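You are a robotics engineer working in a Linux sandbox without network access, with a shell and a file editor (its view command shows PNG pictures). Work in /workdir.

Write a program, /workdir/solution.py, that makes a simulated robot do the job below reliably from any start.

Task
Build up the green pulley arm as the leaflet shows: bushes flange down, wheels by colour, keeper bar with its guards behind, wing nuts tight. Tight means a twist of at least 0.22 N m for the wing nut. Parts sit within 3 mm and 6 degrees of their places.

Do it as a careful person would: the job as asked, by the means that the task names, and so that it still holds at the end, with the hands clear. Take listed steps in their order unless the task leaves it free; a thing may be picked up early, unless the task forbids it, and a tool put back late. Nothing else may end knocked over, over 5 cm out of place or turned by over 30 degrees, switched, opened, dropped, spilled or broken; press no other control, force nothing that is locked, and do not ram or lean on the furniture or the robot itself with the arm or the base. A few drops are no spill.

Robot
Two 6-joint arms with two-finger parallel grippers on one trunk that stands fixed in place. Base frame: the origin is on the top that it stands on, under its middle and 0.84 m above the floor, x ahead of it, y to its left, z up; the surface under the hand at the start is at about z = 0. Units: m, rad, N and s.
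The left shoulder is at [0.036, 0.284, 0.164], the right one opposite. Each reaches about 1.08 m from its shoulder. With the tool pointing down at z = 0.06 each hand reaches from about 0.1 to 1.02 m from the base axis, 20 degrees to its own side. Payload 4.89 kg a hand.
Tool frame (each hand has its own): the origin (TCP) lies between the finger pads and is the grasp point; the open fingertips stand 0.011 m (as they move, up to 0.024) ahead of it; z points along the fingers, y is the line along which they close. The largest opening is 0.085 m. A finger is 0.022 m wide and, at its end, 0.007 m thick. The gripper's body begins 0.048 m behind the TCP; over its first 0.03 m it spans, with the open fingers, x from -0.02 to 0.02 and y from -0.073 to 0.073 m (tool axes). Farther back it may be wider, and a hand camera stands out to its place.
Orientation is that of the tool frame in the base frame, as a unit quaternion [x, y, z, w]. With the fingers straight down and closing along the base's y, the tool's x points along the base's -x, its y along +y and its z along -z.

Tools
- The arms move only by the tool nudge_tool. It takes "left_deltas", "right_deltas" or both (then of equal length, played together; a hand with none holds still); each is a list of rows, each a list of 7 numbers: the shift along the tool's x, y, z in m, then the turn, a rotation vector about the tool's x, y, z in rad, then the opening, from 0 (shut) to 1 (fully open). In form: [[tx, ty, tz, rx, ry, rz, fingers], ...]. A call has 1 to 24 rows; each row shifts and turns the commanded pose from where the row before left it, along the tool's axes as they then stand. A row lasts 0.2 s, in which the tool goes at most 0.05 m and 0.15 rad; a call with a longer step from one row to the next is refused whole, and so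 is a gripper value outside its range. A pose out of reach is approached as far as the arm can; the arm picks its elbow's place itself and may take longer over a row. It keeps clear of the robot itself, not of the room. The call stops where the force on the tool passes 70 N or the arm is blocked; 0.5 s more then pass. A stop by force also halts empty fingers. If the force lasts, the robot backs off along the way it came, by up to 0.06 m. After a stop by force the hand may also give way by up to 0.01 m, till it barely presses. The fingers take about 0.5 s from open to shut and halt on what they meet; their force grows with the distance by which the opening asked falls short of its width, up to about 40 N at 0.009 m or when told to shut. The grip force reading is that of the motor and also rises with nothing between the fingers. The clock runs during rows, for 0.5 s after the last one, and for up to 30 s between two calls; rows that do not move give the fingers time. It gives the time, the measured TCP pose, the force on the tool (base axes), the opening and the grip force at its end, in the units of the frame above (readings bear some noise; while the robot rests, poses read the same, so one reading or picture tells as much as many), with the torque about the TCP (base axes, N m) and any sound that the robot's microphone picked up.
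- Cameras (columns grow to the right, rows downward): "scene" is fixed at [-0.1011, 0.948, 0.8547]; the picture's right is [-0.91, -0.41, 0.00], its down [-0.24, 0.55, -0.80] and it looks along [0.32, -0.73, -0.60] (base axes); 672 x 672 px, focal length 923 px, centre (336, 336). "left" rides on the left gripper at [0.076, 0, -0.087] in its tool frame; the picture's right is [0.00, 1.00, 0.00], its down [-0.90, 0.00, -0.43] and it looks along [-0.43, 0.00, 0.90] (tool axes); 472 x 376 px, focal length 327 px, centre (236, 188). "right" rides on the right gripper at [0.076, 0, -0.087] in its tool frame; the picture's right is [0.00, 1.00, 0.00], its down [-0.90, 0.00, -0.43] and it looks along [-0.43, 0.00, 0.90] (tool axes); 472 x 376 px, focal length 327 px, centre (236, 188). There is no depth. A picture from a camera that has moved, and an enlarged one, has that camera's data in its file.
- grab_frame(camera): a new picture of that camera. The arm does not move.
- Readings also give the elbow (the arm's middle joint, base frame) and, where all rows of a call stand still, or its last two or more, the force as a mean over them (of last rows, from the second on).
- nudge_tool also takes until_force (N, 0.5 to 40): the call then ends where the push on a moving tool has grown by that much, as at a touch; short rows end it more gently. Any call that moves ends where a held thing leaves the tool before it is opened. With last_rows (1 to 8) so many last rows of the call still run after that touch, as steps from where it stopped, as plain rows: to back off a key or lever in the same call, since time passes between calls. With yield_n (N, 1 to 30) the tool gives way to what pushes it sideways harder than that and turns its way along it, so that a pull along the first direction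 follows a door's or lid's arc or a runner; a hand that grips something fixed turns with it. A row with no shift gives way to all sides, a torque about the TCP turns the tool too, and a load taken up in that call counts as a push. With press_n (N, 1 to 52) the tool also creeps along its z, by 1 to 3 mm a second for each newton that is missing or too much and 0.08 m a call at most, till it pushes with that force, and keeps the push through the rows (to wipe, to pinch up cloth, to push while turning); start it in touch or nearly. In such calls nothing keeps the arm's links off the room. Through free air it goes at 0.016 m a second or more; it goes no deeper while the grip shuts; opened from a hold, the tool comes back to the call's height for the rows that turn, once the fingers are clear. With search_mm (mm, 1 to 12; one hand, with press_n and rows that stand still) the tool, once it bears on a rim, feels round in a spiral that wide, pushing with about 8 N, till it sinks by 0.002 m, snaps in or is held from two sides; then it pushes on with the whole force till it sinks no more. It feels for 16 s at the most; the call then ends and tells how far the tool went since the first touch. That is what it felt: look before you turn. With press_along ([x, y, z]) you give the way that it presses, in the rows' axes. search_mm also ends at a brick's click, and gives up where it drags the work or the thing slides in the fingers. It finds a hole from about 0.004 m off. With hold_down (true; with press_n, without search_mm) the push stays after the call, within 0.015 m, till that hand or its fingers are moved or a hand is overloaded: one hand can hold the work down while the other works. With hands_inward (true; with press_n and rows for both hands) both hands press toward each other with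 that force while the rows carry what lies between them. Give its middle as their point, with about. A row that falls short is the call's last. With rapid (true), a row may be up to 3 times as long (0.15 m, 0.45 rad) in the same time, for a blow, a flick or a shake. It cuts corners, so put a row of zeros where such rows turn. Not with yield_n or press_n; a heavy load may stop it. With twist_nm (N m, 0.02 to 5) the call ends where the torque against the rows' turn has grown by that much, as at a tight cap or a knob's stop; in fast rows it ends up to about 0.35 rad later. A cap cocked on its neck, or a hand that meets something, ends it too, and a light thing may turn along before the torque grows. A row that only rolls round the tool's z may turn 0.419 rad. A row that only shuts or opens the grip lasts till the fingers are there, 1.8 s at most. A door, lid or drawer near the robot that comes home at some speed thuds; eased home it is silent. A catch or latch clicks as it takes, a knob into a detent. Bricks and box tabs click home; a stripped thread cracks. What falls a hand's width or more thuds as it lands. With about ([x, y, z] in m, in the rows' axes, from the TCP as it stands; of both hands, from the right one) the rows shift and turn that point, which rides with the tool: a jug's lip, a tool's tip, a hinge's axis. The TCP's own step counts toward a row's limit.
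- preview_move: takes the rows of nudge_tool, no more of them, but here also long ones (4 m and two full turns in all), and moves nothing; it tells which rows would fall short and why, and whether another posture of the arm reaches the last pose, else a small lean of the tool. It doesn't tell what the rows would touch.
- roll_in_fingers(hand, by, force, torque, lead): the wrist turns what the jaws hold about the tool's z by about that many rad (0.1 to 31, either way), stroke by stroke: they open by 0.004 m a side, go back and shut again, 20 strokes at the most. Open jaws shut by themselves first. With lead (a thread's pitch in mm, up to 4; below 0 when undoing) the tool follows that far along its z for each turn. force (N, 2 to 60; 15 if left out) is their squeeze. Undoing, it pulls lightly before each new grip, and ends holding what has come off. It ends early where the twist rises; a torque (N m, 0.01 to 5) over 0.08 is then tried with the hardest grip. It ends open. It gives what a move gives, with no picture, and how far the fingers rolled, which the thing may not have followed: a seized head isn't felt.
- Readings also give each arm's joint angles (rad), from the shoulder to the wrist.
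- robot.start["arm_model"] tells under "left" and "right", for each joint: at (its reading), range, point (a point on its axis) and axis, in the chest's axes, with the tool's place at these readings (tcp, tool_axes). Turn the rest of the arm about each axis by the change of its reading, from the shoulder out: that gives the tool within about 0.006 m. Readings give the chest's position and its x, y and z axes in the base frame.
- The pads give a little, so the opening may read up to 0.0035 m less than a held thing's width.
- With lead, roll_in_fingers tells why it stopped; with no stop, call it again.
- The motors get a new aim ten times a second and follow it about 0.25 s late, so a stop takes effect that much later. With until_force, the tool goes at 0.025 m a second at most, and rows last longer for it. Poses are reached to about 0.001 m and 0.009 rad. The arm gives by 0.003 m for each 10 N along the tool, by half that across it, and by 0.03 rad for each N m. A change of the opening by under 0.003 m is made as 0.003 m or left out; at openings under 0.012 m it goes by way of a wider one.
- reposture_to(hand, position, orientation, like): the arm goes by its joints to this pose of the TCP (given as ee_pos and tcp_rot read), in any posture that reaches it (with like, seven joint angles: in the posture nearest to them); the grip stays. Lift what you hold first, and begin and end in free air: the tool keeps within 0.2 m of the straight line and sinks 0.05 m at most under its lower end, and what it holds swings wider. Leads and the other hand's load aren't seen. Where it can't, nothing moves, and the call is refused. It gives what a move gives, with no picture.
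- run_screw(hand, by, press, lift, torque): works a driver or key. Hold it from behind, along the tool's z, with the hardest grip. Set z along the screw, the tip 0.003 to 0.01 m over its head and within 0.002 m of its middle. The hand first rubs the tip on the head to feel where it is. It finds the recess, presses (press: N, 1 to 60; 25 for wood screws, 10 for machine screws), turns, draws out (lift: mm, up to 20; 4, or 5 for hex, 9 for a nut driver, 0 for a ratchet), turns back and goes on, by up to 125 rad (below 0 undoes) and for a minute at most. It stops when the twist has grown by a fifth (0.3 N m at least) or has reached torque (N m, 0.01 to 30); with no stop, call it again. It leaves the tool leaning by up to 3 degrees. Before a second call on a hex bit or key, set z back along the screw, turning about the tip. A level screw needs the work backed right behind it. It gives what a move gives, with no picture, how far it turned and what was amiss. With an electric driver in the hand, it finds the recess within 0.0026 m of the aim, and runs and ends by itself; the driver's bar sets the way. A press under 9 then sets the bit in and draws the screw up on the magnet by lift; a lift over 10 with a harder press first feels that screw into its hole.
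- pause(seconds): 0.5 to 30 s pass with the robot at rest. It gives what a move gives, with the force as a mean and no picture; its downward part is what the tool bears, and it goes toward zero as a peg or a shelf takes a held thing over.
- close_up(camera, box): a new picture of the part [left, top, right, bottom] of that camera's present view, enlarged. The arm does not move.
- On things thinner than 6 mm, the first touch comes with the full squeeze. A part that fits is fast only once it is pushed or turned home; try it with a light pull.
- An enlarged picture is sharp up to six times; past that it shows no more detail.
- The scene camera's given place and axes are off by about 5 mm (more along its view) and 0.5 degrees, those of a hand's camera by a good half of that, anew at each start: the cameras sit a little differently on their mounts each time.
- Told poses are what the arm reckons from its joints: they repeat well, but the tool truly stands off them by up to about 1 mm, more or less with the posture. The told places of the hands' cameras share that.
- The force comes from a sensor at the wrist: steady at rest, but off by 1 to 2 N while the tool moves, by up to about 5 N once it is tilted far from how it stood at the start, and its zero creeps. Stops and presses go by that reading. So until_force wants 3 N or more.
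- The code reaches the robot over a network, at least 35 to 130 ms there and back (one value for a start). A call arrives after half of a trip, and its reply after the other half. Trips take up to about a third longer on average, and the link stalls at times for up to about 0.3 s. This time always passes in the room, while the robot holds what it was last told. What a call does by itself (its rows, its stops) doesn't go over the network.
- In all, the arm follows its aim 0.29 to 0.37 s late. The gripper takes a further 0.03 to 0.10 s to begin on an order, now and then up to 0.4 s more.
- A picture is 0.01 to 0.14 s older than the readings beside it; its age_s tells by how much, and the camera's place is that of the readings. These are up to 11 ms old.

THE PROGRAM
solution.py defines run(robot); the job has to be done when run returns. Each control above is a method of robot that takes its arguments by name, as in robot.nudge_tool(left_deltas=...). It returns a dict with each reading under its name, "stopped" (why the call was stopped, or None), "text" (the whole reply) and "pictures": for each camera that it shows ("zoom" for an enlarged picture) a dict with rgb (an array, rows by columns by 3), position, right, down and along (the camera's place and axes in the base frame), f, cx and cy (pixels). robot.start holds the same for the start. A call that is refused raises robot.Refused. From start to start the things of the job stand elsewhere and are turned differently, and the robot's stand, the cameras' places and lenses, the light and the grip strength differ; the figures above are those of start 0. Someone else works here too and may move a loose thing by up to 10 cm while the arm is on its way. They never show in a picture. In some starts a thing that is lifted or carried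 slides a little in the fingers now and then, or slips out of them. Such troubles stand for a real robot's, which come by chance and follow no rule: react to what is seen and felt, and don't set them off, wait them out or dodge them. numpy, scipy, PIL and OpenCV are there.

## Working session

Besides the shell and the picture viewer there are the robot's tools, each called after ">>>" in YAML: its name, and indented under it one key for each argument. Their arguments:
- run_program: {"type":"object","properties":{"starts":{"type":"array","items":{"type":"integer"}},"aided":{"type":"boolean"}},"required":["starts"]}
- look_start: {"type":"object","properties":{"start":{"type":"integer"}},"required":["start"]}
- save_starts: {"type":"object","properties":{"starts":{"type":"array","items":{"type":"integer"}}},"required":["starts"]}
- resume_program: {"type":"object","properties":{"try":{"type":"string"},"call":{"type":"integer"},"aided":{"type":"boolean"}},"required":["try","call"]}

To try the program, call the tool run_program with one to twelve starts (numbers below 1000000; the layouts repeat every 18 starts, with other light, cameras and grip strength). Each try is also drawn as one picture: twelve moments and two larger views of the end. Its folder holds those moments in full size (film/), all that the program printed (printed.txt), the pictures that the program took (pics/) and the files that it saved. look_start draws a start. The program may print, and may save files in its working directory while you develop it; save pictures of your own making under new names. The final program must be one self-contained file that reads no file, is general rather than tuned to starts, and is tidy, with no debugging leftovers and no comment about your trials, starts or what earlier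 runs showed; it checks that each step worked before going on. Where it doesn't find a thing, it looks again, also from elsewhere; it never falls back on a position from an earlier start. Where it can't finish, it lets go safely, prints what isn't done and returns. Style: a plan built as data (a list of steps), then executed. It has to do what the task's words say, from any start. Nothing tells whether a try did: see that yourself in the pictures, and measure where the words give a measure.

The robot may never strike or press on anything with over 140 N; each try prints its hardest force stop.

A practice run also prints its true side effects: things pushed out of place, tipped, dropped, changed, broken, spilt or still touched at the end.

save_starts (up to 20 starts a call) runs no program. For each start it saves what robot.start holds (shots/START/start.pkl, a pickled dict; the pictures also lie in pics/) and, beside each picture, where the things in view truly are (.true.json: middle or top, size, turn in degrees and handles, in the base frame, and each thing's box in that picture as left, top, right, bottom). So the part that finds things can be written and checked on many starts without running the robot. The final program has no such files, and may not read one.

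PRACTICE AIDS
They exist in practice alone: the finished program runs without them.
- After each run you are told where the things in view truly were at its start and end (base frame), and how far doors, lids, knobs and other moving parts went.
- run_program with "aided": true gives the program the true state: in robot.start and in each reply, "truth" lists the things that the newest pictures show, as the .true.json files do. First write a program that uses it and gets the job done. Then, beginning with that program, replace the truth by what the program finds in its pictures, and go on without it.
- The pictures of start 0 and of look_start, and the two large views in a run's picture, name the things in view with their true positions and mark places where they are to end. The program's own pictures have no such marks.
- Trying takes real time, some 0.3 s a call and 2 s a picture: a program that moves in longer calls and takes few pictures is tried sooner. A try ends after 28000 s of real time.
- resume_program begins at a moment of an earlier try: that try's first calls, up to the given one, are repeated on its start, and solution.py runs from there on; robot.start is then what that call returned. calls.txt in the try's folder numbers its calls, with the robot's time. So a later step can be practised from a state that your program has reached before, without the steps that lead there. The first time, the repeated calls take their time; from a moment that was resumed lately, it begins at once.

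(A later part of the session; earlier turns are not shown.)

>>> run_program:
  starts: [0,2,4,5,7,8,11,12,13,14,15,16]
  aided: true

```text
start 0: the program ran to its end; ended at 47 s after 47 calls; force stops 0; side effects: none; picture: runs/012_start0/film.png
truly, at the start (base frame, m): green pulley arm middle [0.232, 0.006, 0.043], turned -90.0 degrees; brass bush middle [0.346, 0.25, 0.015], turned -90.0 degrees; red pulley wheel middle [0.428, -0.131, 0.012], turned -90.0 degrees; brass bush middle [0.346, 0.2, 0.015], turned -90.0 degrees; yellow pulley wheel middle [0.428, 0.243, 0.012], turned -90.0 degrees; brass bush middle [0.431, 0.1, 0.015], turned -90.0 degrees; white pulley wheel middle [0.425, -0.204, 0.012], turned -100.0 degrees; brass bush middle [0.431, 0.045, 0.015], turned -90.0 degrees; blue pulley wheel middle [0.428, 0.161, 0.012], turned -90.0 degrees; black keeper bar middle [0.354, 0.015, 0.018], turned -90.0 degrees; wing nut middle [0.431, -0.015, 0.015], turned -180.0 degrees; wing nut middle [0.431, -0.073, 0.015], turned -180.0 degrees; wing nut middle [0.346, -0.163, 0.015], turned -180.0 degrees; wing nut middle [0.347, -0.221, 0.015], turned -180.0 degrees; lid middle [0.614, -0.346, 0.18], turned 105.0 degrees; lid middle [0.688, -0.337, 0.17], turned 94.0 degrees
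truly, at the end (base frame, m): green pulley arm middle [0.232, 0.006, 0.043], turned -90.0 degrees; brass bush middle [0.346, 0.25, 0.015], turned -90.0 degrees; red pulley wheel middle [0.428, -0.131, 0.012], turned -90.0 degrees; brass bush middle [0.346, 0.2, 0.015], turned -90.0 degrees; yellow pulley wheel middle [0.428, 0.243, 0.012], turned -90.0 degrees; brass bush middle [0.431, 0.1, 0.015], turned -90.0 degrees; white pulley wheel middle [0.425, -0.204, 0.012], turned -100.0 degrees; brass bush middle [0.431, 0.045, 0.015], turned -90.0 degrees; blue pulley wheel middle [0.428, 0.161, 0.012], turned -90.0 degrees; black keeper bar middle [0.354, 0.015, 0.018], turned -90.0 degrees; wing nut middle [0.431, -0.015, 0.015], turned -180.0 degrees; wing nut middle [0.431, -0.073, 0.015], turned -180.0 degrees; wing nut middle [0.346, -0.163, 0.015], turned -180.0 degrees; wing nut middle [0.347, -0.221, 0.015], turned -180.0 degrees; long beige tray middle [0.386, 0.015, 0.011], turned -90.0 degrees; bag sealer arm middle [0.48, -0.457, 0.159], turned to -0.0 degrees (shut 0.0, open 24.0)
truly, parts that move: spray bottle trigger turns from 0 (shut) to 20 (open) degrees: -0 at the start, -0 to -0 on the way, -0 at the end; stud press lever turns from 0 (shut) to 38 (open) degrees: -0 at the start, -0 to -0 on the way, -0 at the end; bag sealer arm turns from 0 (shut) to 24 (open) degrees: -0 at the start, -0 to -0 on the way, -0 at the end
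mount (array([ 0.0762719 ,  0.00015237, -0.08594763]), array([[-2.50179400e-03, -9.02337789e-01, -4.31102679e-01],
       [ 9.99996998e-01, -1.80553779e-03, -1.86040268e-03],
       [ 8.96998206e-04, -4.31105538e-01,  9.02339597e-01]]))

start 2: the program ran to its end; ended at 48 s after 47 calls; force stops 0; side effects: none; picture: runs/012_start2/film.png
truly, at the start (base frame, m): green pulley arm middle [0.232, 0.055, 0.043], turned -90.0 degrees; brass bush middle [0.348, 0.29, 0.015], turned -90.0 degrees; red pulley wheel middle [0.43, -0.091, 0.012], turned -90.0 degrees; brass bush middle [0.348, 0.24, 0.015], turned -90.0 degrees; yellow pulley wheel middle [0.43, 0.283, 0.012], turned -90.0 degrees; brass bush middle [0.433, 0.14, 0.015], turned -90.0 degrees; white pulley wheel middle [0.43, -0.173, 0.012], turned -90.0 degrees; brass bush middle [0.433, 0.085, 0.015], turned -90.0 degrees; blue pulley wheel middle [0.43, 0.201, 0.012], turned -90.0 degrees; black keeper bar middle [0.356, 0.055, 0.018], turned -90.0 degrees; wing nut middle [0.433, 0.025, 0.015], turned 180.0 degrees; wing nut middle [0.433, -0.033, 0.015], turned 180.0 degrees; wing nut middle [0.348, -0.123, 0.015], turned 180.0 degrees; wing nut middle [0.346, -0.197, 0.013], turned 29.0 degrees; lid middle [0.621, -0.297, 0.18], turned 100.0 degrees; lid middle [0.708, -0.29, 0.17], turned 90.0 degrees
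truly, at the end (base frame, m): green pulley arm middle [0.232, 0.055, 0.043], turned -90.0 degrees; brass bush middle [0.348, 0.29, 0.015], turned -90.0 degrees; red pulley wheel middle [0.43, -0.091, 0.012], turned -90.0 degrees; brass bush middle [0.348, 0.24, 0.015], turned -90.0 degrees; yellow pulley wheel middle [0.43, 0.283, 0.012], turned -90.0 degrees; brass bush middle [0.433, 0.14, 0.015], turned -90.0 degrees; white pulley wheel middle [0.43, -0.173, 0.012], turned -90.0 degrees; brass bush middle [0.433, 0.085, 0.015], turned -90.0 degrees; blue pulley wheel middle [0.43, 0.201, 0.012], turned -90.0 degrees; black keeper bar middle [0.356, 0.055, 0.018], turned -90.0 degrees; wing nut middle [0.433, 0.025, 0.015], turned 180.0 degrees; wing nut middle [0.433, -0.033, 0.015], turned 180.0 degrees; wing nut middle [0.348, -0.123, 0.015], turned 180.0 degrees; wing nut middle [0.346, -0.197, 0.013], turned 29.0 degrees; long beige tray middle [0.388, 0.055, 0.011], turned -90.0 degrees; bag sealer arm middle [0.48, -0.408, 0.159], turned to -0.0 degrees (shut 0.0, open 24.0)
truly, parts that move: stud press lever turns from 0 (shut) to 38 (open) degrees: -0 at the start, -0 to -0 on the way, -0 at the end; spray bottle trigger turns from 0 (shut) to 20 (open) degrees: -0 at the start, -0 to -0 on the way, -0 at the end; bag sealer arm turns from 0 (shut) to 24 (open) degrees: -0 at the start, -0 to -0 on the way, -0 at the end
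mount (array([ 0.07592725, -0.0001    , -0.08645203]), array([[ 1.00139800e-03, -9.02762395e-01, -4.30295338e-01],
       [ 1.00000000e+00,  1.20000000e-03, -1.00000000e-04],
       [ 6.97998602e-04, -4.30295338e-01,  9.02762395e-01]]))

start 4: the program ran to its end; ended at 51 s after 47 calls; force stops 0; side effects: none; picture: runs/012_start4/film.png
truly, at the start (base frame, m): green pulley arm middle [0.232, 0.056, 0.043], turned -90.0 degrees; brass bush middle [0.348, 0.29, 0.015], turned -90.0 degrees; red pulley wheel middle [0.43, -0.091, 0.012], turned -90.0 degrees; brass bush middle [0.348, 0.24, 0.015], turned -90.0 degrees; yellow pulley wheel middle [0.43, 0.283, 0.012], turned -90.0 degrees; brass bush middle [0.433, 0.14, 0.015], turned -90.0 degrees; white pulley wheel middle [0.43, -0.173, 0.012], turned -90.0 degrees; brass bush middle [0.433, 0.085, 0.015], turned -90.0 degrees; blue pulley wheel middle [0.43, 0.201, 0.012], turned -90.0 degrees; black keeper bar middle [0.356, 0.055, 0.018], turned -90.0 degrees; wing nut middle [0.433, 0.025, 0.015], turned -180.0 degrees; wing nut middle [0.433, -0.033, 0.015], turned -180.0 degrees; wing nut middle [0.348, -0.123, 0.015], turned -180.0 degrees; wing nut middle [0.331, -0.167, 0.012], turned 126.0 degrees; lid middle [0.628, -0.301, 0.18], turned 105.0 degrees; lid middle [0.701, -0.291, 0.17], turned 93.0 degrees
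truly, at the end (base frame, m): green pulley arm middle [0.232, 0.056, 0.043], turned -90.0 degrees; brass bush middle [0.348, 0.29, 0.015], turned -90.0 degrees; red pulley wheel middle [0.43, -0.091, 0.012], turned -90.0 degrees; brass bush middle [0.348, 0.24, 0.015], turned -90.0 degrees; yellow pulley wheel middle [0.43, 0.283, 0.012], turned -90.0 degrees; brass bush middle [0.433, 0.14, 0.015], turned -90.0 degrees; white pulley wheel middle [0.43, -0.173, 0.012], turned -90.0 degrees; brass bush middle [0.433, 0.085, 0.015], turned -90.0 degrees; blue pulley wheel middle [0.43, 0.201, 0.012], turned -90.0 degrees; black keeper bar middle [0.356, 0.055, 0.018], turned -90.0 degrees; wing nut middle [0.433, 0.025, 0.015], turned -180.0 degrees; wing nut middle [0.433, -0.033, 0.015], turned -180.0 degrees; wing nut middle [0.348, -0.123, 0.015], turned -180.0 degrees; wing nut middle [0.331, -0.167, 0.012], turned 126.0 degrees; long beige tray middle [0.388, 0.055, 0.011], turned -90.0 degrees; bag sealer arm middle [0.48, -0.407, 0.159], turned to -0.0 degrees (shut 0.0, open 24.0)
truly, parts that move: spray bottle trigger turns from 0 (shut) to 20 (open) degrees: -0 at the start, -0 to -0 on the way, -0 at the end; stud press lever turns from 0 (shut) to 38 (open) degrees: -0 at the start, -0 to -0 on the way, -0 at the end; bag sealer arm turns from 0 (shut) to 24 (open) degrees: -0 at the start, -0 to -0 on the way, -0 at the end
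mount (array([ 0.0765, -0.0002, -0.0862]), array([[ 1.900e-03, -9.020e-01, -4.318e-01],
       [ 1.000e+00,  2.000e-03,  2.000e-04],
       [ 7.000e-04, -4.318e-01,  9.020e-01]]))

start 5: the program ran to its end; ended at 48 s after 47 calls; force stops 0; side effects: none; picture: runs/012_start5/film.png
truly, at the start (base frame, m): green pulley arm middle [0.232, 0.006, 0.043], turned -90.0 degrees; brass bush middle [0.348, 0.24, 0.015], turned -90.0 degrees; red pulley wheel middle [0.43, -0.141, 0.012], turned -90.0 degrees; brass bush middle [0.348, 0.19, 0.015], turned -90.0 degrees; yellow pulley wheel middle [0.43, 0.233, 0.012], turned -90.0 degrees; brass bush middle [0.433, 0.09, 0.015], turned -90.0 degrees; white pulley wheel middle [0.43, -0.223, 0.012], turned -90.0 degrees; brass bush middle [0.433, 0.035, 0.015], turned -90.0 degrees; blue pulley wheel middle [0.43, 0.151, 0.012], turned -90.0 degrees; black keeper bar middle [0.356, 0.005, 0.018], turned -90.0 degrees; wing nut middle [0.433, -0.025, 0.015], turned -180.0 degrees; wing nut middle [0.433, -0.083, 0.015], turned -180.0 degrees; wing nut middle [0.348, -0.173, 0.015], turned -180.0 degrees; wing nut middle [0.348, -0.231, 0.015], turned -180.0 degrees; spray bottle trigger middle [0.65, 0.184, 0.225], turned to -0.0 degrees (shut 0.0, open 20.0); lid middle [0.697, -0.339, 0.17], turned 88.0 degrees
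truly, at the end (base frame, m): green pulley arm middle [0.232, 0.006, 0.043], turned -90.0 degrees; brass bush middle [0.348, 0.24, 0.015], turned -90.0 degrees; red pulley wheel middle [0.43, -0.141, 0.012], turned -90.0 degrees; brass bush middle [0.348, 0.19, 0.015], turned -90.0 degrees; yellow pulley wheel middle [0.43, 0.233, 0.012], turned -90.0 degrees; brass bush middle [0.433, 0.09, 0.015], turned -90.0 degrees; white pulley wheel middle [0.43, -0.223, 0.012], turned -90.0 degrees; brass bush middle [0.433, 0.035, 0.015], turned -90.0 degrees; blue pulley wheel middle [0.43, 0.151, 0.012], turned -90.0 degrees; black keeper bar middle [0.356, 0.005, 0.018], turned -90.0 degrees; wing nut middle [0.433, -0.025, 0.015], turned -180.0 degrees; wing nut middle [0.433, -0.083, 0.015], turned -180.0 degrees; wing nut middle [0.348, -0.173, 0.015], turned -180.0 degrees; wing nut middle [0.348, -0.231, 0.015], turned -180.0 degrees; long beige tray middle [0.388, 0.005, 0.011], turned -90.0 degrees; bag sealer arm middle [0.48, -0.457, 0.159], turned to -0.0 degrees (shut 0.0, open 24.0)
truly, parts that move: spray bottle trigger turns from 0 (shut) to 20 (open) degrees: -0 at the start, -0 to -0 on the way, -0 at the end; stud press lever turns from 0 (shut) to 38 (open) degrees: -0 at the start, -0 to -0 on the way, -0 at the end; bag sealer arm turns from 0 (shut) to 24 (open) degrees: -0 at the start, -0 to -0 on the way, -0 at the end
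mount (array([ 0.07682705, -0.0002    , -0.08655383]), array([[-1.04199796e-04, -9.03060595e-01, -4.29394739e-01],
       [ 1.00000000e+00, -1.00000000e-03,  1.80000000e-03],
       [-2.09979580e-03, -4.29394739e-01,  9.03060595e-01]]))

start 7: the program ran to its end; ended at 47 s after 47 calls; force stops 0; side effects: none; picture: runs/012_start7/film.png
truly, at the start (base frame, m): green pulley arm middle [0.232, 0.006, 0.043], turned -90.0 degrees; brass bush middle [0.348, 0.24, 0.015], turned -90.0 degrees; red pulley wheel middle [0.43, -0.141, 0.012], turned -90.0 degrees; brass bush middle [0.348, 0.19, 0.015], turned -90.0 degrees; yellow pulley wheel middle [0.43, 0.233, 0.012], turned -90.0 degrees; brass bush middle [0.433, 0.09, 0.015], turned -90.0 degrees; white pulley wheel middle [0.43, -0.223, 0.012], turned -90.0 degrees; brass bush middle [0.433, 0.035, 0.015], turned -90.0 degrees; blue pulley wheel middle [0.43, 0.151, 0.012], turned -90.0 degrees; black keeper bar middle [0.356, 0.005, 0.018], turned -90.0 degrees; wing nut middle [0.433, -0.025, 0.015], turned -180.0 degrees; wing nut middle [0.349, -0.186, 0.012], turned 85.0 degrees; wing nut middle [0.348, -0.231, 0.015], turned -180.0 degrees; lid middle [0.617, -0.343, 0.18], turned 110.0 degrees; lid middle [0.725, -0.371, 0.17], turned 84.0 degrees; spray bottle trigger middle [0.65, 0.184, 0.225], turned to -0.0 degrees (shut 0.0, open 20.0)
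truly, at the end (base frame, m): green pulley arm middle [0.232, 0.006, 0.043], turned -90.0 degrees; brass bush middle [0.348, 0.24, 0.015], turned -90.0 degrees; red pulley wheel middle [0.43, -0.141, 0.012], turned -90.0 degrees; brass bush middle [0.348, 0.19, 0.015], turned -90.0 degrees; yellow pulley wheel middle [0.43, 0.233, 0.012], turned -90.0 degrees; brass bush middle [0.433, 0.09, 0.015], turned -90.0 degrees; white pulley wheel middle [0.43, -0.223, 0.012], turned -90.0 degrees; brass bush middle [0.433, 0.035, 0.015], turned -90.0 degrees; blue pulley wheel middle [0.43, 0.151, 0.012], turned -90.0 degrees; black keeper bar middle [0.356, 0.005, 0.018], turned -90.0 degrees; wing nut middle [0.433, -0.025, 0.015], turned -180.0 degrees; wing nut middle [0.433, -0.083, 0.015], turned -180.0 degrees; wing nut middle [0.349, -0.186, 0.012], turned 85.0 degrees; wing nut middle [0.348, -0.231, 0.015], turned -180.0 degrees; long beige tray middle [0.388, 0.005, 0.011], turned -90.0 degrees; bag sealer arm middle [0.48, -0.457, 0.159], turned to -0.0 degrees (shut 0.0, open 24.0)
truly, parts that move: spray bottle trigger turns from 0 (shut) to 20 (open) degrees: -0 at the start, -0 to -0 on the way, -0 at the end; bag sealer arm turns from 0 (shut) to 24 (open) degrees: -0 at the start, -0 to -0 on the way, -0 at the end; stud press lever turns from 0 (shut) to 38 (open) degrees: -0 at the start, -0 to -0 on the way, -0 at the end
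mount (array([ 0.07612765,  0.        , -0.08625243]), array([[ 1.30179740e-03, -9.02264196e-01, -4.31196336e-01],
       [ 1.00000000e+00,  1.50000000e-03, -3.00000000e-04],
       [ 8.97398203e-04, -4.31196336e-01,  9.02264196e-01]]))

start 8: the program ran to its end; ended at 46 s after 47 calls; force stops 0; side effects: none; picture: runs/012_start8/film.png
truly, at the start (base frame, m): green pulley arm middle [0.182, 0.006, 0.043], turned -90.0 degrees; brass bush middle [0.298, 0.24, 0.015], turned -90.0 degrees; red pulley wheel middle [0.38, -0.141, 0.012], turned -90.0 degrees; brass bush middle [0.298, 0.19, 0.015], turned -90.0 degrees; yellow pulley wheel middle [0.38, 0.233, 0.012], turned -90.0 degrees; brass bush middle [0.383, 0.09, 0.015], turned -90.0 degrees; white pulley wheel middle [0.38, -0.223, 0.012], turned -90.0 degrees; brass bush middle [0.383, 0.035, 0.015], turned -90.0 degrees; blue pulley wheel middle [0.38, 0.151, 0.012], turned -90.0 degrees; black keeper bar middle [0.306, 0.005, 0.018], turned -90.0 degrees; wing nut middle [0.383, -0.025, 0.015], turned -180.0 degrees; wing nut middle [0.383, -0.083, 0.015], turned -180.0 degrees; wing nut middle [0.298, -0.173, 0.015], turned -180.0 degrees; wing nut middle [0.31, -0.235, 0.013], turned -126.0 degrees; spray bottle trigger middle [0.6, 0.184, 0.225], turned to -0.0 degrees (shut 0.0, open 20.0); lid middle [0.527, -0.343, 0.18], turned 95.0 degrees
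truly, at the end (base frame, m): green pulley arm middle [0.182, 0.006, 0.043], turned -90.0 degrees; brass bush middle [0.298, 0.24, 0.015], turned -90.0 degrees; red pulley wheel middle [0.38, -0.141, 0.012], turned -90.0 degrees; brass bush middle [0.298, 0.19, 0.015], turned -90.0 degrees; yellow pulley wheel middle [0.38, 0.233, 0.012], turned -90.0 degrees; brass bush middle [0.383, 0.09, 0.015], turned -90.0 degrees; white pulley wheel middle [0.38, -0.223, 0.012], turned -90.0 degrees; brass bush middle [0.383, 0.035, 0.015], turned -90.0 degrees; blue pulley wheel middle [0.38, 0.151, 0.012], turned -90.0 degrees; black keeper bar middle [0.306, 0.005, 0.018], turned -90.0 degrees; wing nut middle [0.383, -0.025, 0.015], turned -180.0 degrees; wing nut middle [0.383, -0.083, 0.015], turned -180.0 degrees; wing nut middle [0.298, -0.173, 0.015], turned -180.0 degrees; wing nut middle [0.31, -0.235, 0.013], turned -126.0 degrees; long beige tray middle [0.338, 0.005, 0.011], turned -90.0 degrees; bag sealer arm middle [0.43, -0.457, 0.159], turned to -0.0 degrees (shut 0.0, open 24.0)
truly, parts that move: spray bottle trigger turns from 0 (shut) to 20 (open) degrees: -0 at the start, -0 to -0 on the way, -0 at the end; bag sealer arm turns from 0 (shut) to 24 (open) degrees: -0 at the start, -0 to -0 on the way, -0 at the end
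mount (array([ 0.07652789, -0.00014677, -0.08635323]), array([[-9.88036024e-05, -9.02963190e-01, -4.29594878e-01],
       [ 1.00000180e+00,  1.94936810e-04, -4.60994878e-04],
       [ 5.98198804e-04, -4.29594937e-01,  9.02960995e-01]]))

start 11: the program ran to its end; ended at 41 s after 47 calls; force stops 0; side effects: none; picture: runs/012_start11/film.png
truly, at the start (base frame, m): green pulley arm middle [0.232, -0.044, 0.043], turned -90.0 degrees; red pulley wheel middle [0.43, -0.191, 0.012], turned -90.0 degrees; brass bush middle [0.348, 0.14, 0.015], turned -90.0 degrees; yellow pulley wheel middle [0.43, 0.183, 0.012], turned -90.0 degrees; brass bush middle [0.433, 0.04, 0.015], turned -90.0 degrees; white pulley wheel middle [0.43, -0.273, 0.012], turned -90.0 degrees; brass bush middle [0.433, -0.015, 0.015], turned -90.0 degrees; blue pulley wheel middle [0.43, 0.101, 0.012], turned -90.0 degrees; black keeper bar middle [0.356, -0.045, 0.018], turned -90.0 degrees; wing nut middle [0.433, -0.075, 0.015], turned -180.0 degrees; wing nut middle [0.433, -0.133, 0.015], turned -180.0 degrees; wing nut middle [0.348, -0.223, 0.015], turned -180.0 degrees; wing nut middle [0.348, -0.281, 0.015], turned -180.0 degrees; spray bottle trigger middle [0.65, 0.134, 0.225], turned to -0.0 degrees (shut 0.0, open 20.0); lid middle [0.61, -0.403, 0.18], turned 98.0 degrees; bag sealer arm middle [0.48, -0.507, 0.159], turned to -0.0 degrees (shut 0.0, open 24.0)
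truly, at the end (base frame, m): green pulley arm middle [0.232, -0.044, 0.043], turned -90.0 degrees; brass bush middle [0.348, 0.19, 0.015], turned -90.0 degrees; red pulley wheel middle [0.43, -0.191, 0.012], turned -90.0 degrees; brass bush middle [0.348, 0.14, 0.015], turned -90.0 degrees; yellow pulley wheel middle [0.43, 0.183, 0.012], turned -90.0 degrees; brass bush middle [0.433, 0.04, 0.015], turned -90.0 degrees; white pulley wheel middle [0.43, -0.273, 0.012], turned -90.0 degrees; brass bush middle [0.433, -0.015, 0.015], turned -90.0 degrees; blue pulley wheel middle [0.43, 0.101, 0.012], turned -90.0 degrees; black keeper bar middle [0.356, -0.045, 0.018], turned -90.0 degrees; wing nut middle [0.433, -0.075, 0.015], turned -180.0 degrees; wing nut middle [0.433, -0.133, 0.015], turned -180.0 degrees; wing nut middle [0.348, -0.223, 0.015], turned -180.0 degrees; wing nut middle [0.348, -0.281, 0.015], turned -180.0 degrees; long beige tray middle [0.388, -0.045, 0.011], turned -90.0 degrees; bag sealer arm middle [0.48, -0.507, 0.159], turned to -0.0 degrees (shut 0.0, open 24.0)
truly, parts that move: spray bottle trigger turns from 0 (shut) to 20 (open) degrees: -0 at the start, -0 to -0 on the way, -0 at the end; bag sealer arm turns from 0 (shut) to 24 (open) degrees: -0 at the start, -0 to -0 on the way, -0 at the end
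mount (array([ 0.07580062, -0.000321  , -0.08629938]), array([[-1.00000080e-03, -9.02300333e-01, -4.31199142e-01],
       [ 1.00000080e+00, -1.16700067e-03,  4.22017156e-05],
       [-6.00000800e-04, -4.31200333e-01,  9.02300858e-01]]))

start 12: the program ran to its end; ended at 44 s after 47 calls; force stops 0; side effects: none; picture: runs/012_start12/film.png
truly, at the start (base frame, m): green pulley arm middle [0.232, -0.044, 0.043], turned -90.0 degrees; brass bush middle [0.348, 0.19, 0.015], turned -90.0 degrees; red pulley wheel middle [0.43, -0.191, 0.012], turned -90.0 degrees; brass bush middle [0.348, 0.14, 0.015], turned -90.0 degrees; yellow pulley wheel middle [0.43, 0.183, 0.012], turned -90.0 degrees; brass bush middle [0.433, 0.04, 0.015], turned -90.0 degrees; white pulley wheel middle [0.43, -0.273, 0.012], turned -90.0 degrees; brass bush middle [0.433, -0.015, 0.015], turned -90.0 degrees; blue pulley wheel middle [0.43, 0.101, 0.012], turned -90.0 degrees; black keeper bar middle [0.356, -0.045, 0.018], turned -90.0 degrees; wing nut middle [0.433, -0.075, 0.015], turned -180.0 degrees; wing nut middle [0.433, -0.133, 0.015], turned -180.0 degrees; wing nut middle [0.361, -0.213, 0.013], turned 174.0 degrees; wing nut middle [0.348, -0.281, 0.015], turned -180.0 degrees; lid middle [0.614, -0.4, 0.18], turned 103.0 degrees; spray bottle trigger middle [0.65, 0.134, 0.225], turned to -0.0 degrees (shut 0.0, open 20.0)
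truly, at the end (base frame, m): green pulley arm middle [0.232, -0.044, 0.043], turned -90.0 degrees; brass bush middle [0.348, 0.19, 0.015], turned -90.0 degrees; red pulley wheel middle [0.43, -0.191, 0.012], turned -90.0 degrees; brass bush middle [0.348, 0.14, 0.015], turned -90.0 degrees; yellow pulley wheel middle [0.43, 0.183, 0.012], turned -90.0 degrees; brass bush middle [0.433, 0.04, 0.015], turned -90.0 degrees; white pulley wheel middle [0.43, -0.273, 0.012], turned -90.0 degrees; brass bush middle [0.433, -0.015, 0.015], turned -90.0 degrees; blue pulley wheel middle [0.43, 0.101, 0.012], turned -90.0 degrees; black keeper bar middle [0.356, -0.045, 0.018], turned -90.0 degrees; wing nut middle [0.433, -0.075, 0.015], turned -180.0 degrees; wing nut middle [0.433, -0.133, 0.015], turned -180.0 degrees; wing nut middle [0.361, -0.213, 0.013], turned 174.0 degrees; wing nut middle [0.348, -0.281, 0.015], turned -180.0 degrees; long beige tray middle [0.388, -0.045, 0.011], turned -90.0 degrees; bag sealer arm middle [0.48, -0.507, 0.159], turned to -0.0 degrees (shut 0.0, open 24.0)
truly, parts that move: spray bottle trigger turns from 0 (shut) to 20 (open) degrees: -0 at the start, -0 to -0 on the way, -0 at the end; bag sealer arm turns from 0 (shut) to 24 (open) degrees: -0 at the start, -0 to -0 on the way, -0 at the end
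mount (array([ 0.07639945,  0.0003528 , -0.0863    ]), array([[-7.00000600e-04, -9.02999794e-01, -4.29602341e-01],
       [ 1.00000060e+00, -1.00599979e-03,  7.40797659e-04],
       [-1.10000000e-03, -4.29700000e-01,  9.03000000e-01]]))

start 13: the program ran to its end; ended at 43 s after 47 calls; force stops 0; side effects: none; picture: runs/012_start13/film.png
truly, at the start (base frame, m): green pulley arm middle [0.182, 0.005, 0.043], turned -90.0 degrees; brass bush middle [0.298, 0.24, 0.015], turned -90.0 degrees; red pulley wheel middle [0.38, -0.141, 0.012], turned -90.0 degrees; brass bush middle [0.298, 0.19, 0.015], turned -90.0 degrees; yellow pulley wheel middle [0.38, 0.233, 0.012], turned -90.0 degrees; brass bush middle [0.383, 0.09, 0.015], turned -90.0 degrees; white pulley wheel middle [0.385, -0.242, 0.012], turned 73.0 degrees; brass bush middle [0.383, 0.035, 0.015], turned -90.0 degrees; blue pulley wheel middle [0.38, 0.151, 0.012], turned -90.0 degrees; black keeper bar middle [0.306, 0.005, 0.018], turned -90.0 degrees; wing nut middle [0.383, -0.025, 0.015], turned 180.0 degrees; wing nut middle [0.383, -0.083, 0.015], turned -180.0 degrees; wing nut middle [0.298, -0.173, 0.015], turned 180.0 degrees; wing nut middle [0.298, -0.231, 0.015], turned 180.0 degrees; spray bottle trigger middle [0.6, 0.183, 0.225], turned to -0.0 degrees (shut 0.0, open 20.0); lid middle [0.556, -0.343, 0.18], turned 95.0 degrees
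truly, at the end (base frame, m): green pulley arm middle [0.182, 0.005, 0.043], turned -90.0 degrees; brass bush middle [0.298, 0.24, 0.015], turned -90.0 degrees; red pulley wheel middle [0.38, -0.141, 0.012], turned -90.0 degrees; brass bush middle [0.298, 0.19, 0.015], turned -90.0 degrees; yellow pulley wheel middle [0.38, 0.233, 0.012], turned -90.0 degrees; brass bush middle [0.383, 0.09, 0.015], turned -90.0 degrees; white pulley wheel middle [0.385, -0.242, 0.012], turned 73.0 degrees; brass bush middle [0.383, 0.035, 0.015], turned -90.0 degrees; blue pulley wheel middle [0.38, 0.151, 0.012], turned -90.0 degrees; black keeper bar middle [0.306, 0.005, 0.018], turned -90.0 degrees; wing nut middle [0.383, -0.025, 0.015], turned 180.0 degrees; wing nut middle [0.383, -0.083, 0.015], turned -180.0 degrees; wing nut middle [0.298, -0.173, 0.015], turned 180.0 degrees; wing nut middle [0.298, -0.231, 0.015], turned 180.0 degrees; long beige tray middle [0.338, 0.005, 0.011], turned -90.0 degrees; bag sealer arm middle [0.43, -0.458, 0.159], turned to -0.0 degrees (shut 0.0, open 24.0)
truly, parts that move: spray bottle trigger turns from 0 (shut) to 20 (open) degrees: -0 at the start, -0 to -0 on the way, -0 at the end; bag sealer arm turns from 0 (shut) to 24 (open) degrees: -0 at the start, -0 to -0 on the way, -0 at the end
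mount (array([ 7.62e-02, -1.00e-04, -8.63e-02]), array([[ 1.000e-04, -9.028e-01, -4.301e-01],
       [ 1.000e+00,  0.000e+00,  1.000e-04],
       [-1.000e-04, -4.301e-01,  9.028e-01]]))

start 14: the program ran to its end; ended at 47 s after 47 calls; force stops 0; side effects: none; picture: runs/012_start14/film.png
truly, at the start (base frame, m): green pulley arm middle [0.232, 0.106, 0.043], turned -90.0 degrees; brass bush middle [0.348, 0.34, 0.015], turned -90.0 degrees; red pulley wheel middle [0.442, -0.043, 0.012], turned 164.0 degrees; brass bush middle [0.348, 0.29, 0.015], turned -90.0 degrees; yellow pulley wheel middle [0.43, 0.333, 0.012], turned -90.0 degrees; brass bush middle [0.433, 0.19, 0.015], turned -90.0 degrees; white pulley wheel middle [0.43, -0.123, 0.012], turned -90.0 degrees; brass bush middle [0.433, 0.135, 0.015], turned -90.0 degrees; blue pulley wheel middle [0.43, 0.251, 0.012], turned -90.0 degrees; black keeper bar middle [0.356, 0.105, 0.018], turned -90.0 degrees; wing nut middle [0.433, 0.075, 0.015], turned -180.0 degrees; wing nut middle [0.433, 0.017, 0.015], turned -180.0 degrees; wing nut middle [0.348, -0.073, 0.015], turned -180.0 degrees; wing nut middle [0.369, -0.124, 0.012], turned 19.0 degrees; spray bottle trigger middle [0.65, 0.284, 0.225], turned to -0.0 degrees (shut 0.0, open 20.0); stud press lever middle [0.456, 0.51, 0.322], turned to -0.0 degrees (shut 0.0, open 38.0)
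truly, at the end (base frame, m): green pulley arm middle [0.232, 0.106, 0.043], turned -90.0 degrees; brass bush middle [0.348, 0.34, 0.015], turned -90.0 degrees; red pulley wheel middle [0.442, -0.043, 0.012], turned 164.0 degrees; brass bush middle [0.348, 0.29, 0.015], turned -90.0 degrees; yellow pulley wheel middle [0.43, 0.333, 0.012], turned -90.0 degrees; brass bush middle [0.433, 0.19, 0.015], turned -90.0 degrees; white pulley wheel middle [0.43, -0.123, 0.012], turned -90.0 degrees; brass bush middle [0.433, 0.135, 0.015], turned -90.0 degrees; blue pulley wheel middle [0.43, 0.251, 0.012], turned -90.0 degrees; black keeper bar middle [0.356, 0.105, 0.018], turned -90.0 degrees; wing nut middle [0.433, 0.075, 0.015], turned -180.0 degrees; wing nut middle [0.433, 0.017, 0.015], turned -180.0 degrees; wing nut middle [0.348, -0.073, 0.015], turned -180.0 degrees; wing nut middle [0.369, -0.124, 0.012], turned 19.0 degrees; long beige tray middle [0.388, 0.105, 0.011], turned -90.0 degrees; bag sealer arm middle [0.48, -0.357, 0.159], turned to -0.0 degrees (shut 0.0, open 24.0)
truly, parts that move: spray bottle trigger turns from 0 (shut) to 20 (open) degrees: -0 at the start, -0 to -0 on the way, -0 at the end; stud press lever turns from 0 (shut) to 38 (open) degrees: -0 at the start, -0 to -0 on the way, -0 at the end; bag sealer arm turns from 0 (shut) to 24 (open) degrees: -0 at the start, -0 to -0 on the way, -0 at the end
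mount (array([ 0.07582745,  0.        , -0.08635183]), array([[ 1.80019640e-03, -9.03160595e-01, -4.29394539e-01],
       [ 1.00000000e+00,  1.70000000e-03,  7.00000000e-04],
       [ 9.63998036e-05, -4.29394539e-01,  9.03160595e-01]]))

start 15: the program ran to its end; ended at 48 s after 47 calls; force stops 0; side effects: none; picture: runs/012_start15/film.png
truly, at the start (base frame, m): green pulley arm middle [0.182, 0.005, 0.043], turned -90.0 degrees; brass bush middle [0.298, 0.24, 0.015], turned -90.0 degrees; red pulley wheel middle [0.38, -0.141, 0.012], turned -90.0 degrees; brass bush middle [0.298, 0.19, 0.015], turned -90.0 degrees; yellow pulley wheel middle [0.38, 0.233, 0.012], turned -90.0 degrees; brass bush middle [0.383, 0.09, 0.015], turned -90.0 degrees; white pulley wheel middle [0.38, -0.223, 0.012], turned -90.0 degrees; brass bush middle [0.383, 0.035, 0.015], turned -90.0 degrees; blue pulley wheel middle [0.38, 0.151, 0.012], turned -90.0 degrees; black keeper bar middle [0.306, 0.005, 0.018], turned -90.0 degrees; wing nut middle [0.383, -0.025, 0.015], turned 180.0 degrees; wing nut middle [0.383, -0.083, 0.015], turned 180.0 degrees; wing nut middle [0.298, -0.173, 0.015], turned 180.0 degrees; wing nut middle [0.298, -0.231, 0.015], turned 180.0 degrees; spray bottle trigger middle [0.6, 0.183, 0.225], turned to -0.0 degrees (shut 0.0, open 20.0); lid middle [0.574, -0.351, 0.18], turned 105.0 degrees
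truly, at the end (base frame, m): green pulley arm middle [0.182, 0.005, 0.043], turned -90.0 degrees; brass bush middle [0.298, 0.24, 0.015], turned -90.0 degrees; red pulley wheel middle [0.38, -0.141, 0.012], turned -90.0 degrees; brass bush middle [0.298, 0.19, 0.015], turned -90.0 degrees; yellow pulley wheel middle [0.38, 0.233, 0.012], turned -90.0 degrees; brass bush middle [0.383, 0.09, 0.015], turned -90.0 degrees; white pulley wheel middle [0.38, -0.223, 0.012], turned -90.0 degrees; brass bush middle [0.383, 0.035, 0.015], turned -90.0 degrees; blue pulley wheel middle [0.38, 0.151, 0.012], turned -90.0 degrees; black keeper bar middle [0.306, 0.005, 0.018], turned -90.0 degrees; wing nut middle [0.383, -0.025, 0.015], turned 180.0 degrees; wing nut middle [0.383, -0.083, 0.015], turned 180.0 degrees; wing nut middle [0.298, -0.173, 0.015], turned 180.0 degrees; wing nut middle [0.298, -0.231, 0.015], turned 180.0 degrees; long beige tray middle [0.338, 0.005, 0.011], turned -90.0 degrees; bag sealer arm middle [0.43, -0.458, 0.159], turned to -0.0 degrees (shut 0.0, open 24.0)
truly, parts that move: spray bottle trigger turns from 0 (shut) to 20 (open) degrees: -0 at the start, -0 to -0 on the way, -0 at the end; bag sealer arm turns from 0 (shut) to 24 (open) degrees: -0 at the start, -0 to -0 on the way, -0 at the end
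mount (array([ 0.07667369, -0.00044683, -0.08624683]), array([[ 7.95998408e-07, -9.02241189e-01, -4.31106879e-01],
       [ 1.00000200e+00, -1.05341189e-04,  3.39593121e-04],
       [-3.97999204e-04, -4.31105341e-01,  9.02239593e-01]]))

start 16: the program ran to its end; ended at 46 s after 47 calls; force stops 0; side effects: none; picture: runs/012_start16/film.png
truly, at the start (base frame, m): green pulley arm middle [0.232, 0.005, 0.043], turned -90.0 degrees; brass bush middle [0.348, 0.24, 0.015], turned -90.0 degrees; red pulley wheel middle [0.43, -0.141, 0.012], turned -90.0 degrees; brass bush middle [0.348, 0.19, 0.015], turned -90.0 degrees; yellow pulley wheel middle [0.43, 0.233, 0.012], turned -90.0 degrees; brass bush middle [0.433, 0.09, 0.015], turned -90.0 degrees; white pulley wheel middle [0.419, -0.23, 0.012], turned -47.0 degrees; brass bush middle [0.433, 0.035, 0.015], turned -90.0 degrees; blue pulley wheel middle [0.43, 0.151, 0.012], turned -90.0 degrees; black keeper bar middle [0.356, 0.005, 0.018], turned -90.0 degrees; wing nut middle [0.433, -0.025, 0.015], turned 180.0 degrees; wing nut middle [0.433, -0.083, 0.015], turned -180.0 degrees; wing nut middle [0.348, -0.173, 0.015], turned 180.0 degrees; wing nut middle [0.348, -0.231, 0.015], turned 180.0 degrees; lid middle [0.638, -0.344, 0.18], turned 92.0 degrees; lid middle [0.718, -0.363, 0.17], turned 82.0 degrees
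truly, at the end (base frame, m): green pulley arm middle [0.232, 0.005, 0.043], turned -90.0 degrees; brass bush middle [0.348, 0.24, 0.015], turned -90.0 degrees; red pulley wheel middle [0.43, -0.141, 0.012], turned -90.0 degrees; brass bush middle [0.348, 0.19, 0.015], turned -90.0 degrees; yellow pulley wheel middle [0.43, 0.233, 0.012], turned -90.0 degrees; brass bush middle [0.433, 0.09, 0.015], turned -90.0 degrees; white pulley wheel middle [0.419, -0.23, 0.012], turned -47.0 degrees; brass bush middle [0.433, 0.035, 0.015], turned -90.0 degrees; blue pulley wheel middle [0.43, 0.151, 0.012], turned -90.0 degrees; black keeper bar middle [0.356, 0.005, 0.018], turned -90.0 degrees; wing nut middle [0.433, -0.025, 0.015], turned 180.0 degrees; wing nut middle [0.433, -0.083, 0.015], turned -180.0 degrees; wing nut middle [0.348, -0.173, 0.015], turned 180.0 degrees; wing nut middle [0.348, -0.231, 0.015], turned 180.0 degrees; long beige tray middle [0.388, 0.005, 0.011], turned -90.0 degrees; bag sealer arm middle [0.48, -0.458, 0.159], turned to -0.0 degrees (shut 0.0, open 24.0)
truly, parts that move: spray bottle trigger turns from 0 (shut) to 20 (open) degrees: -0 at the start, -0 to -0 on the way, -0 at the end; stud press lever turns from 0 (shut) to 38 (open) degrees: -0 at the start, -0 to -0 on the way, -0 at the end; bag sealer arm turns from 0 (shut) to 24 (open) degrees: -0 at the start, -0 to -0 on the way, -0 at the end
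mount (array([ 7.71724458e-02,  1.00000000e-04, -8.61458276e-02]), array([[-5.98398802e-04, -9.01937995e-01, -4.31904738e-01],
       [ 1.00000000e+00, -9.00000000e-04,  4.00000000e-04],
       [-8.01198399e-04, -4.31904738e-01,  9.01937995e-01]]))
```

```bash
cd /workdir; ls runs
```

```text
002_start1
003_start1
004_start1
005_start1
006_start1
007_start1
008_start1
009_start1
010_start1
011_start1
012_start0
012_start11
012_start12
012_start13
012_start14
012_start15
012_start16
012_start2
012_start4
012_start5
012_start7
012_start8
```

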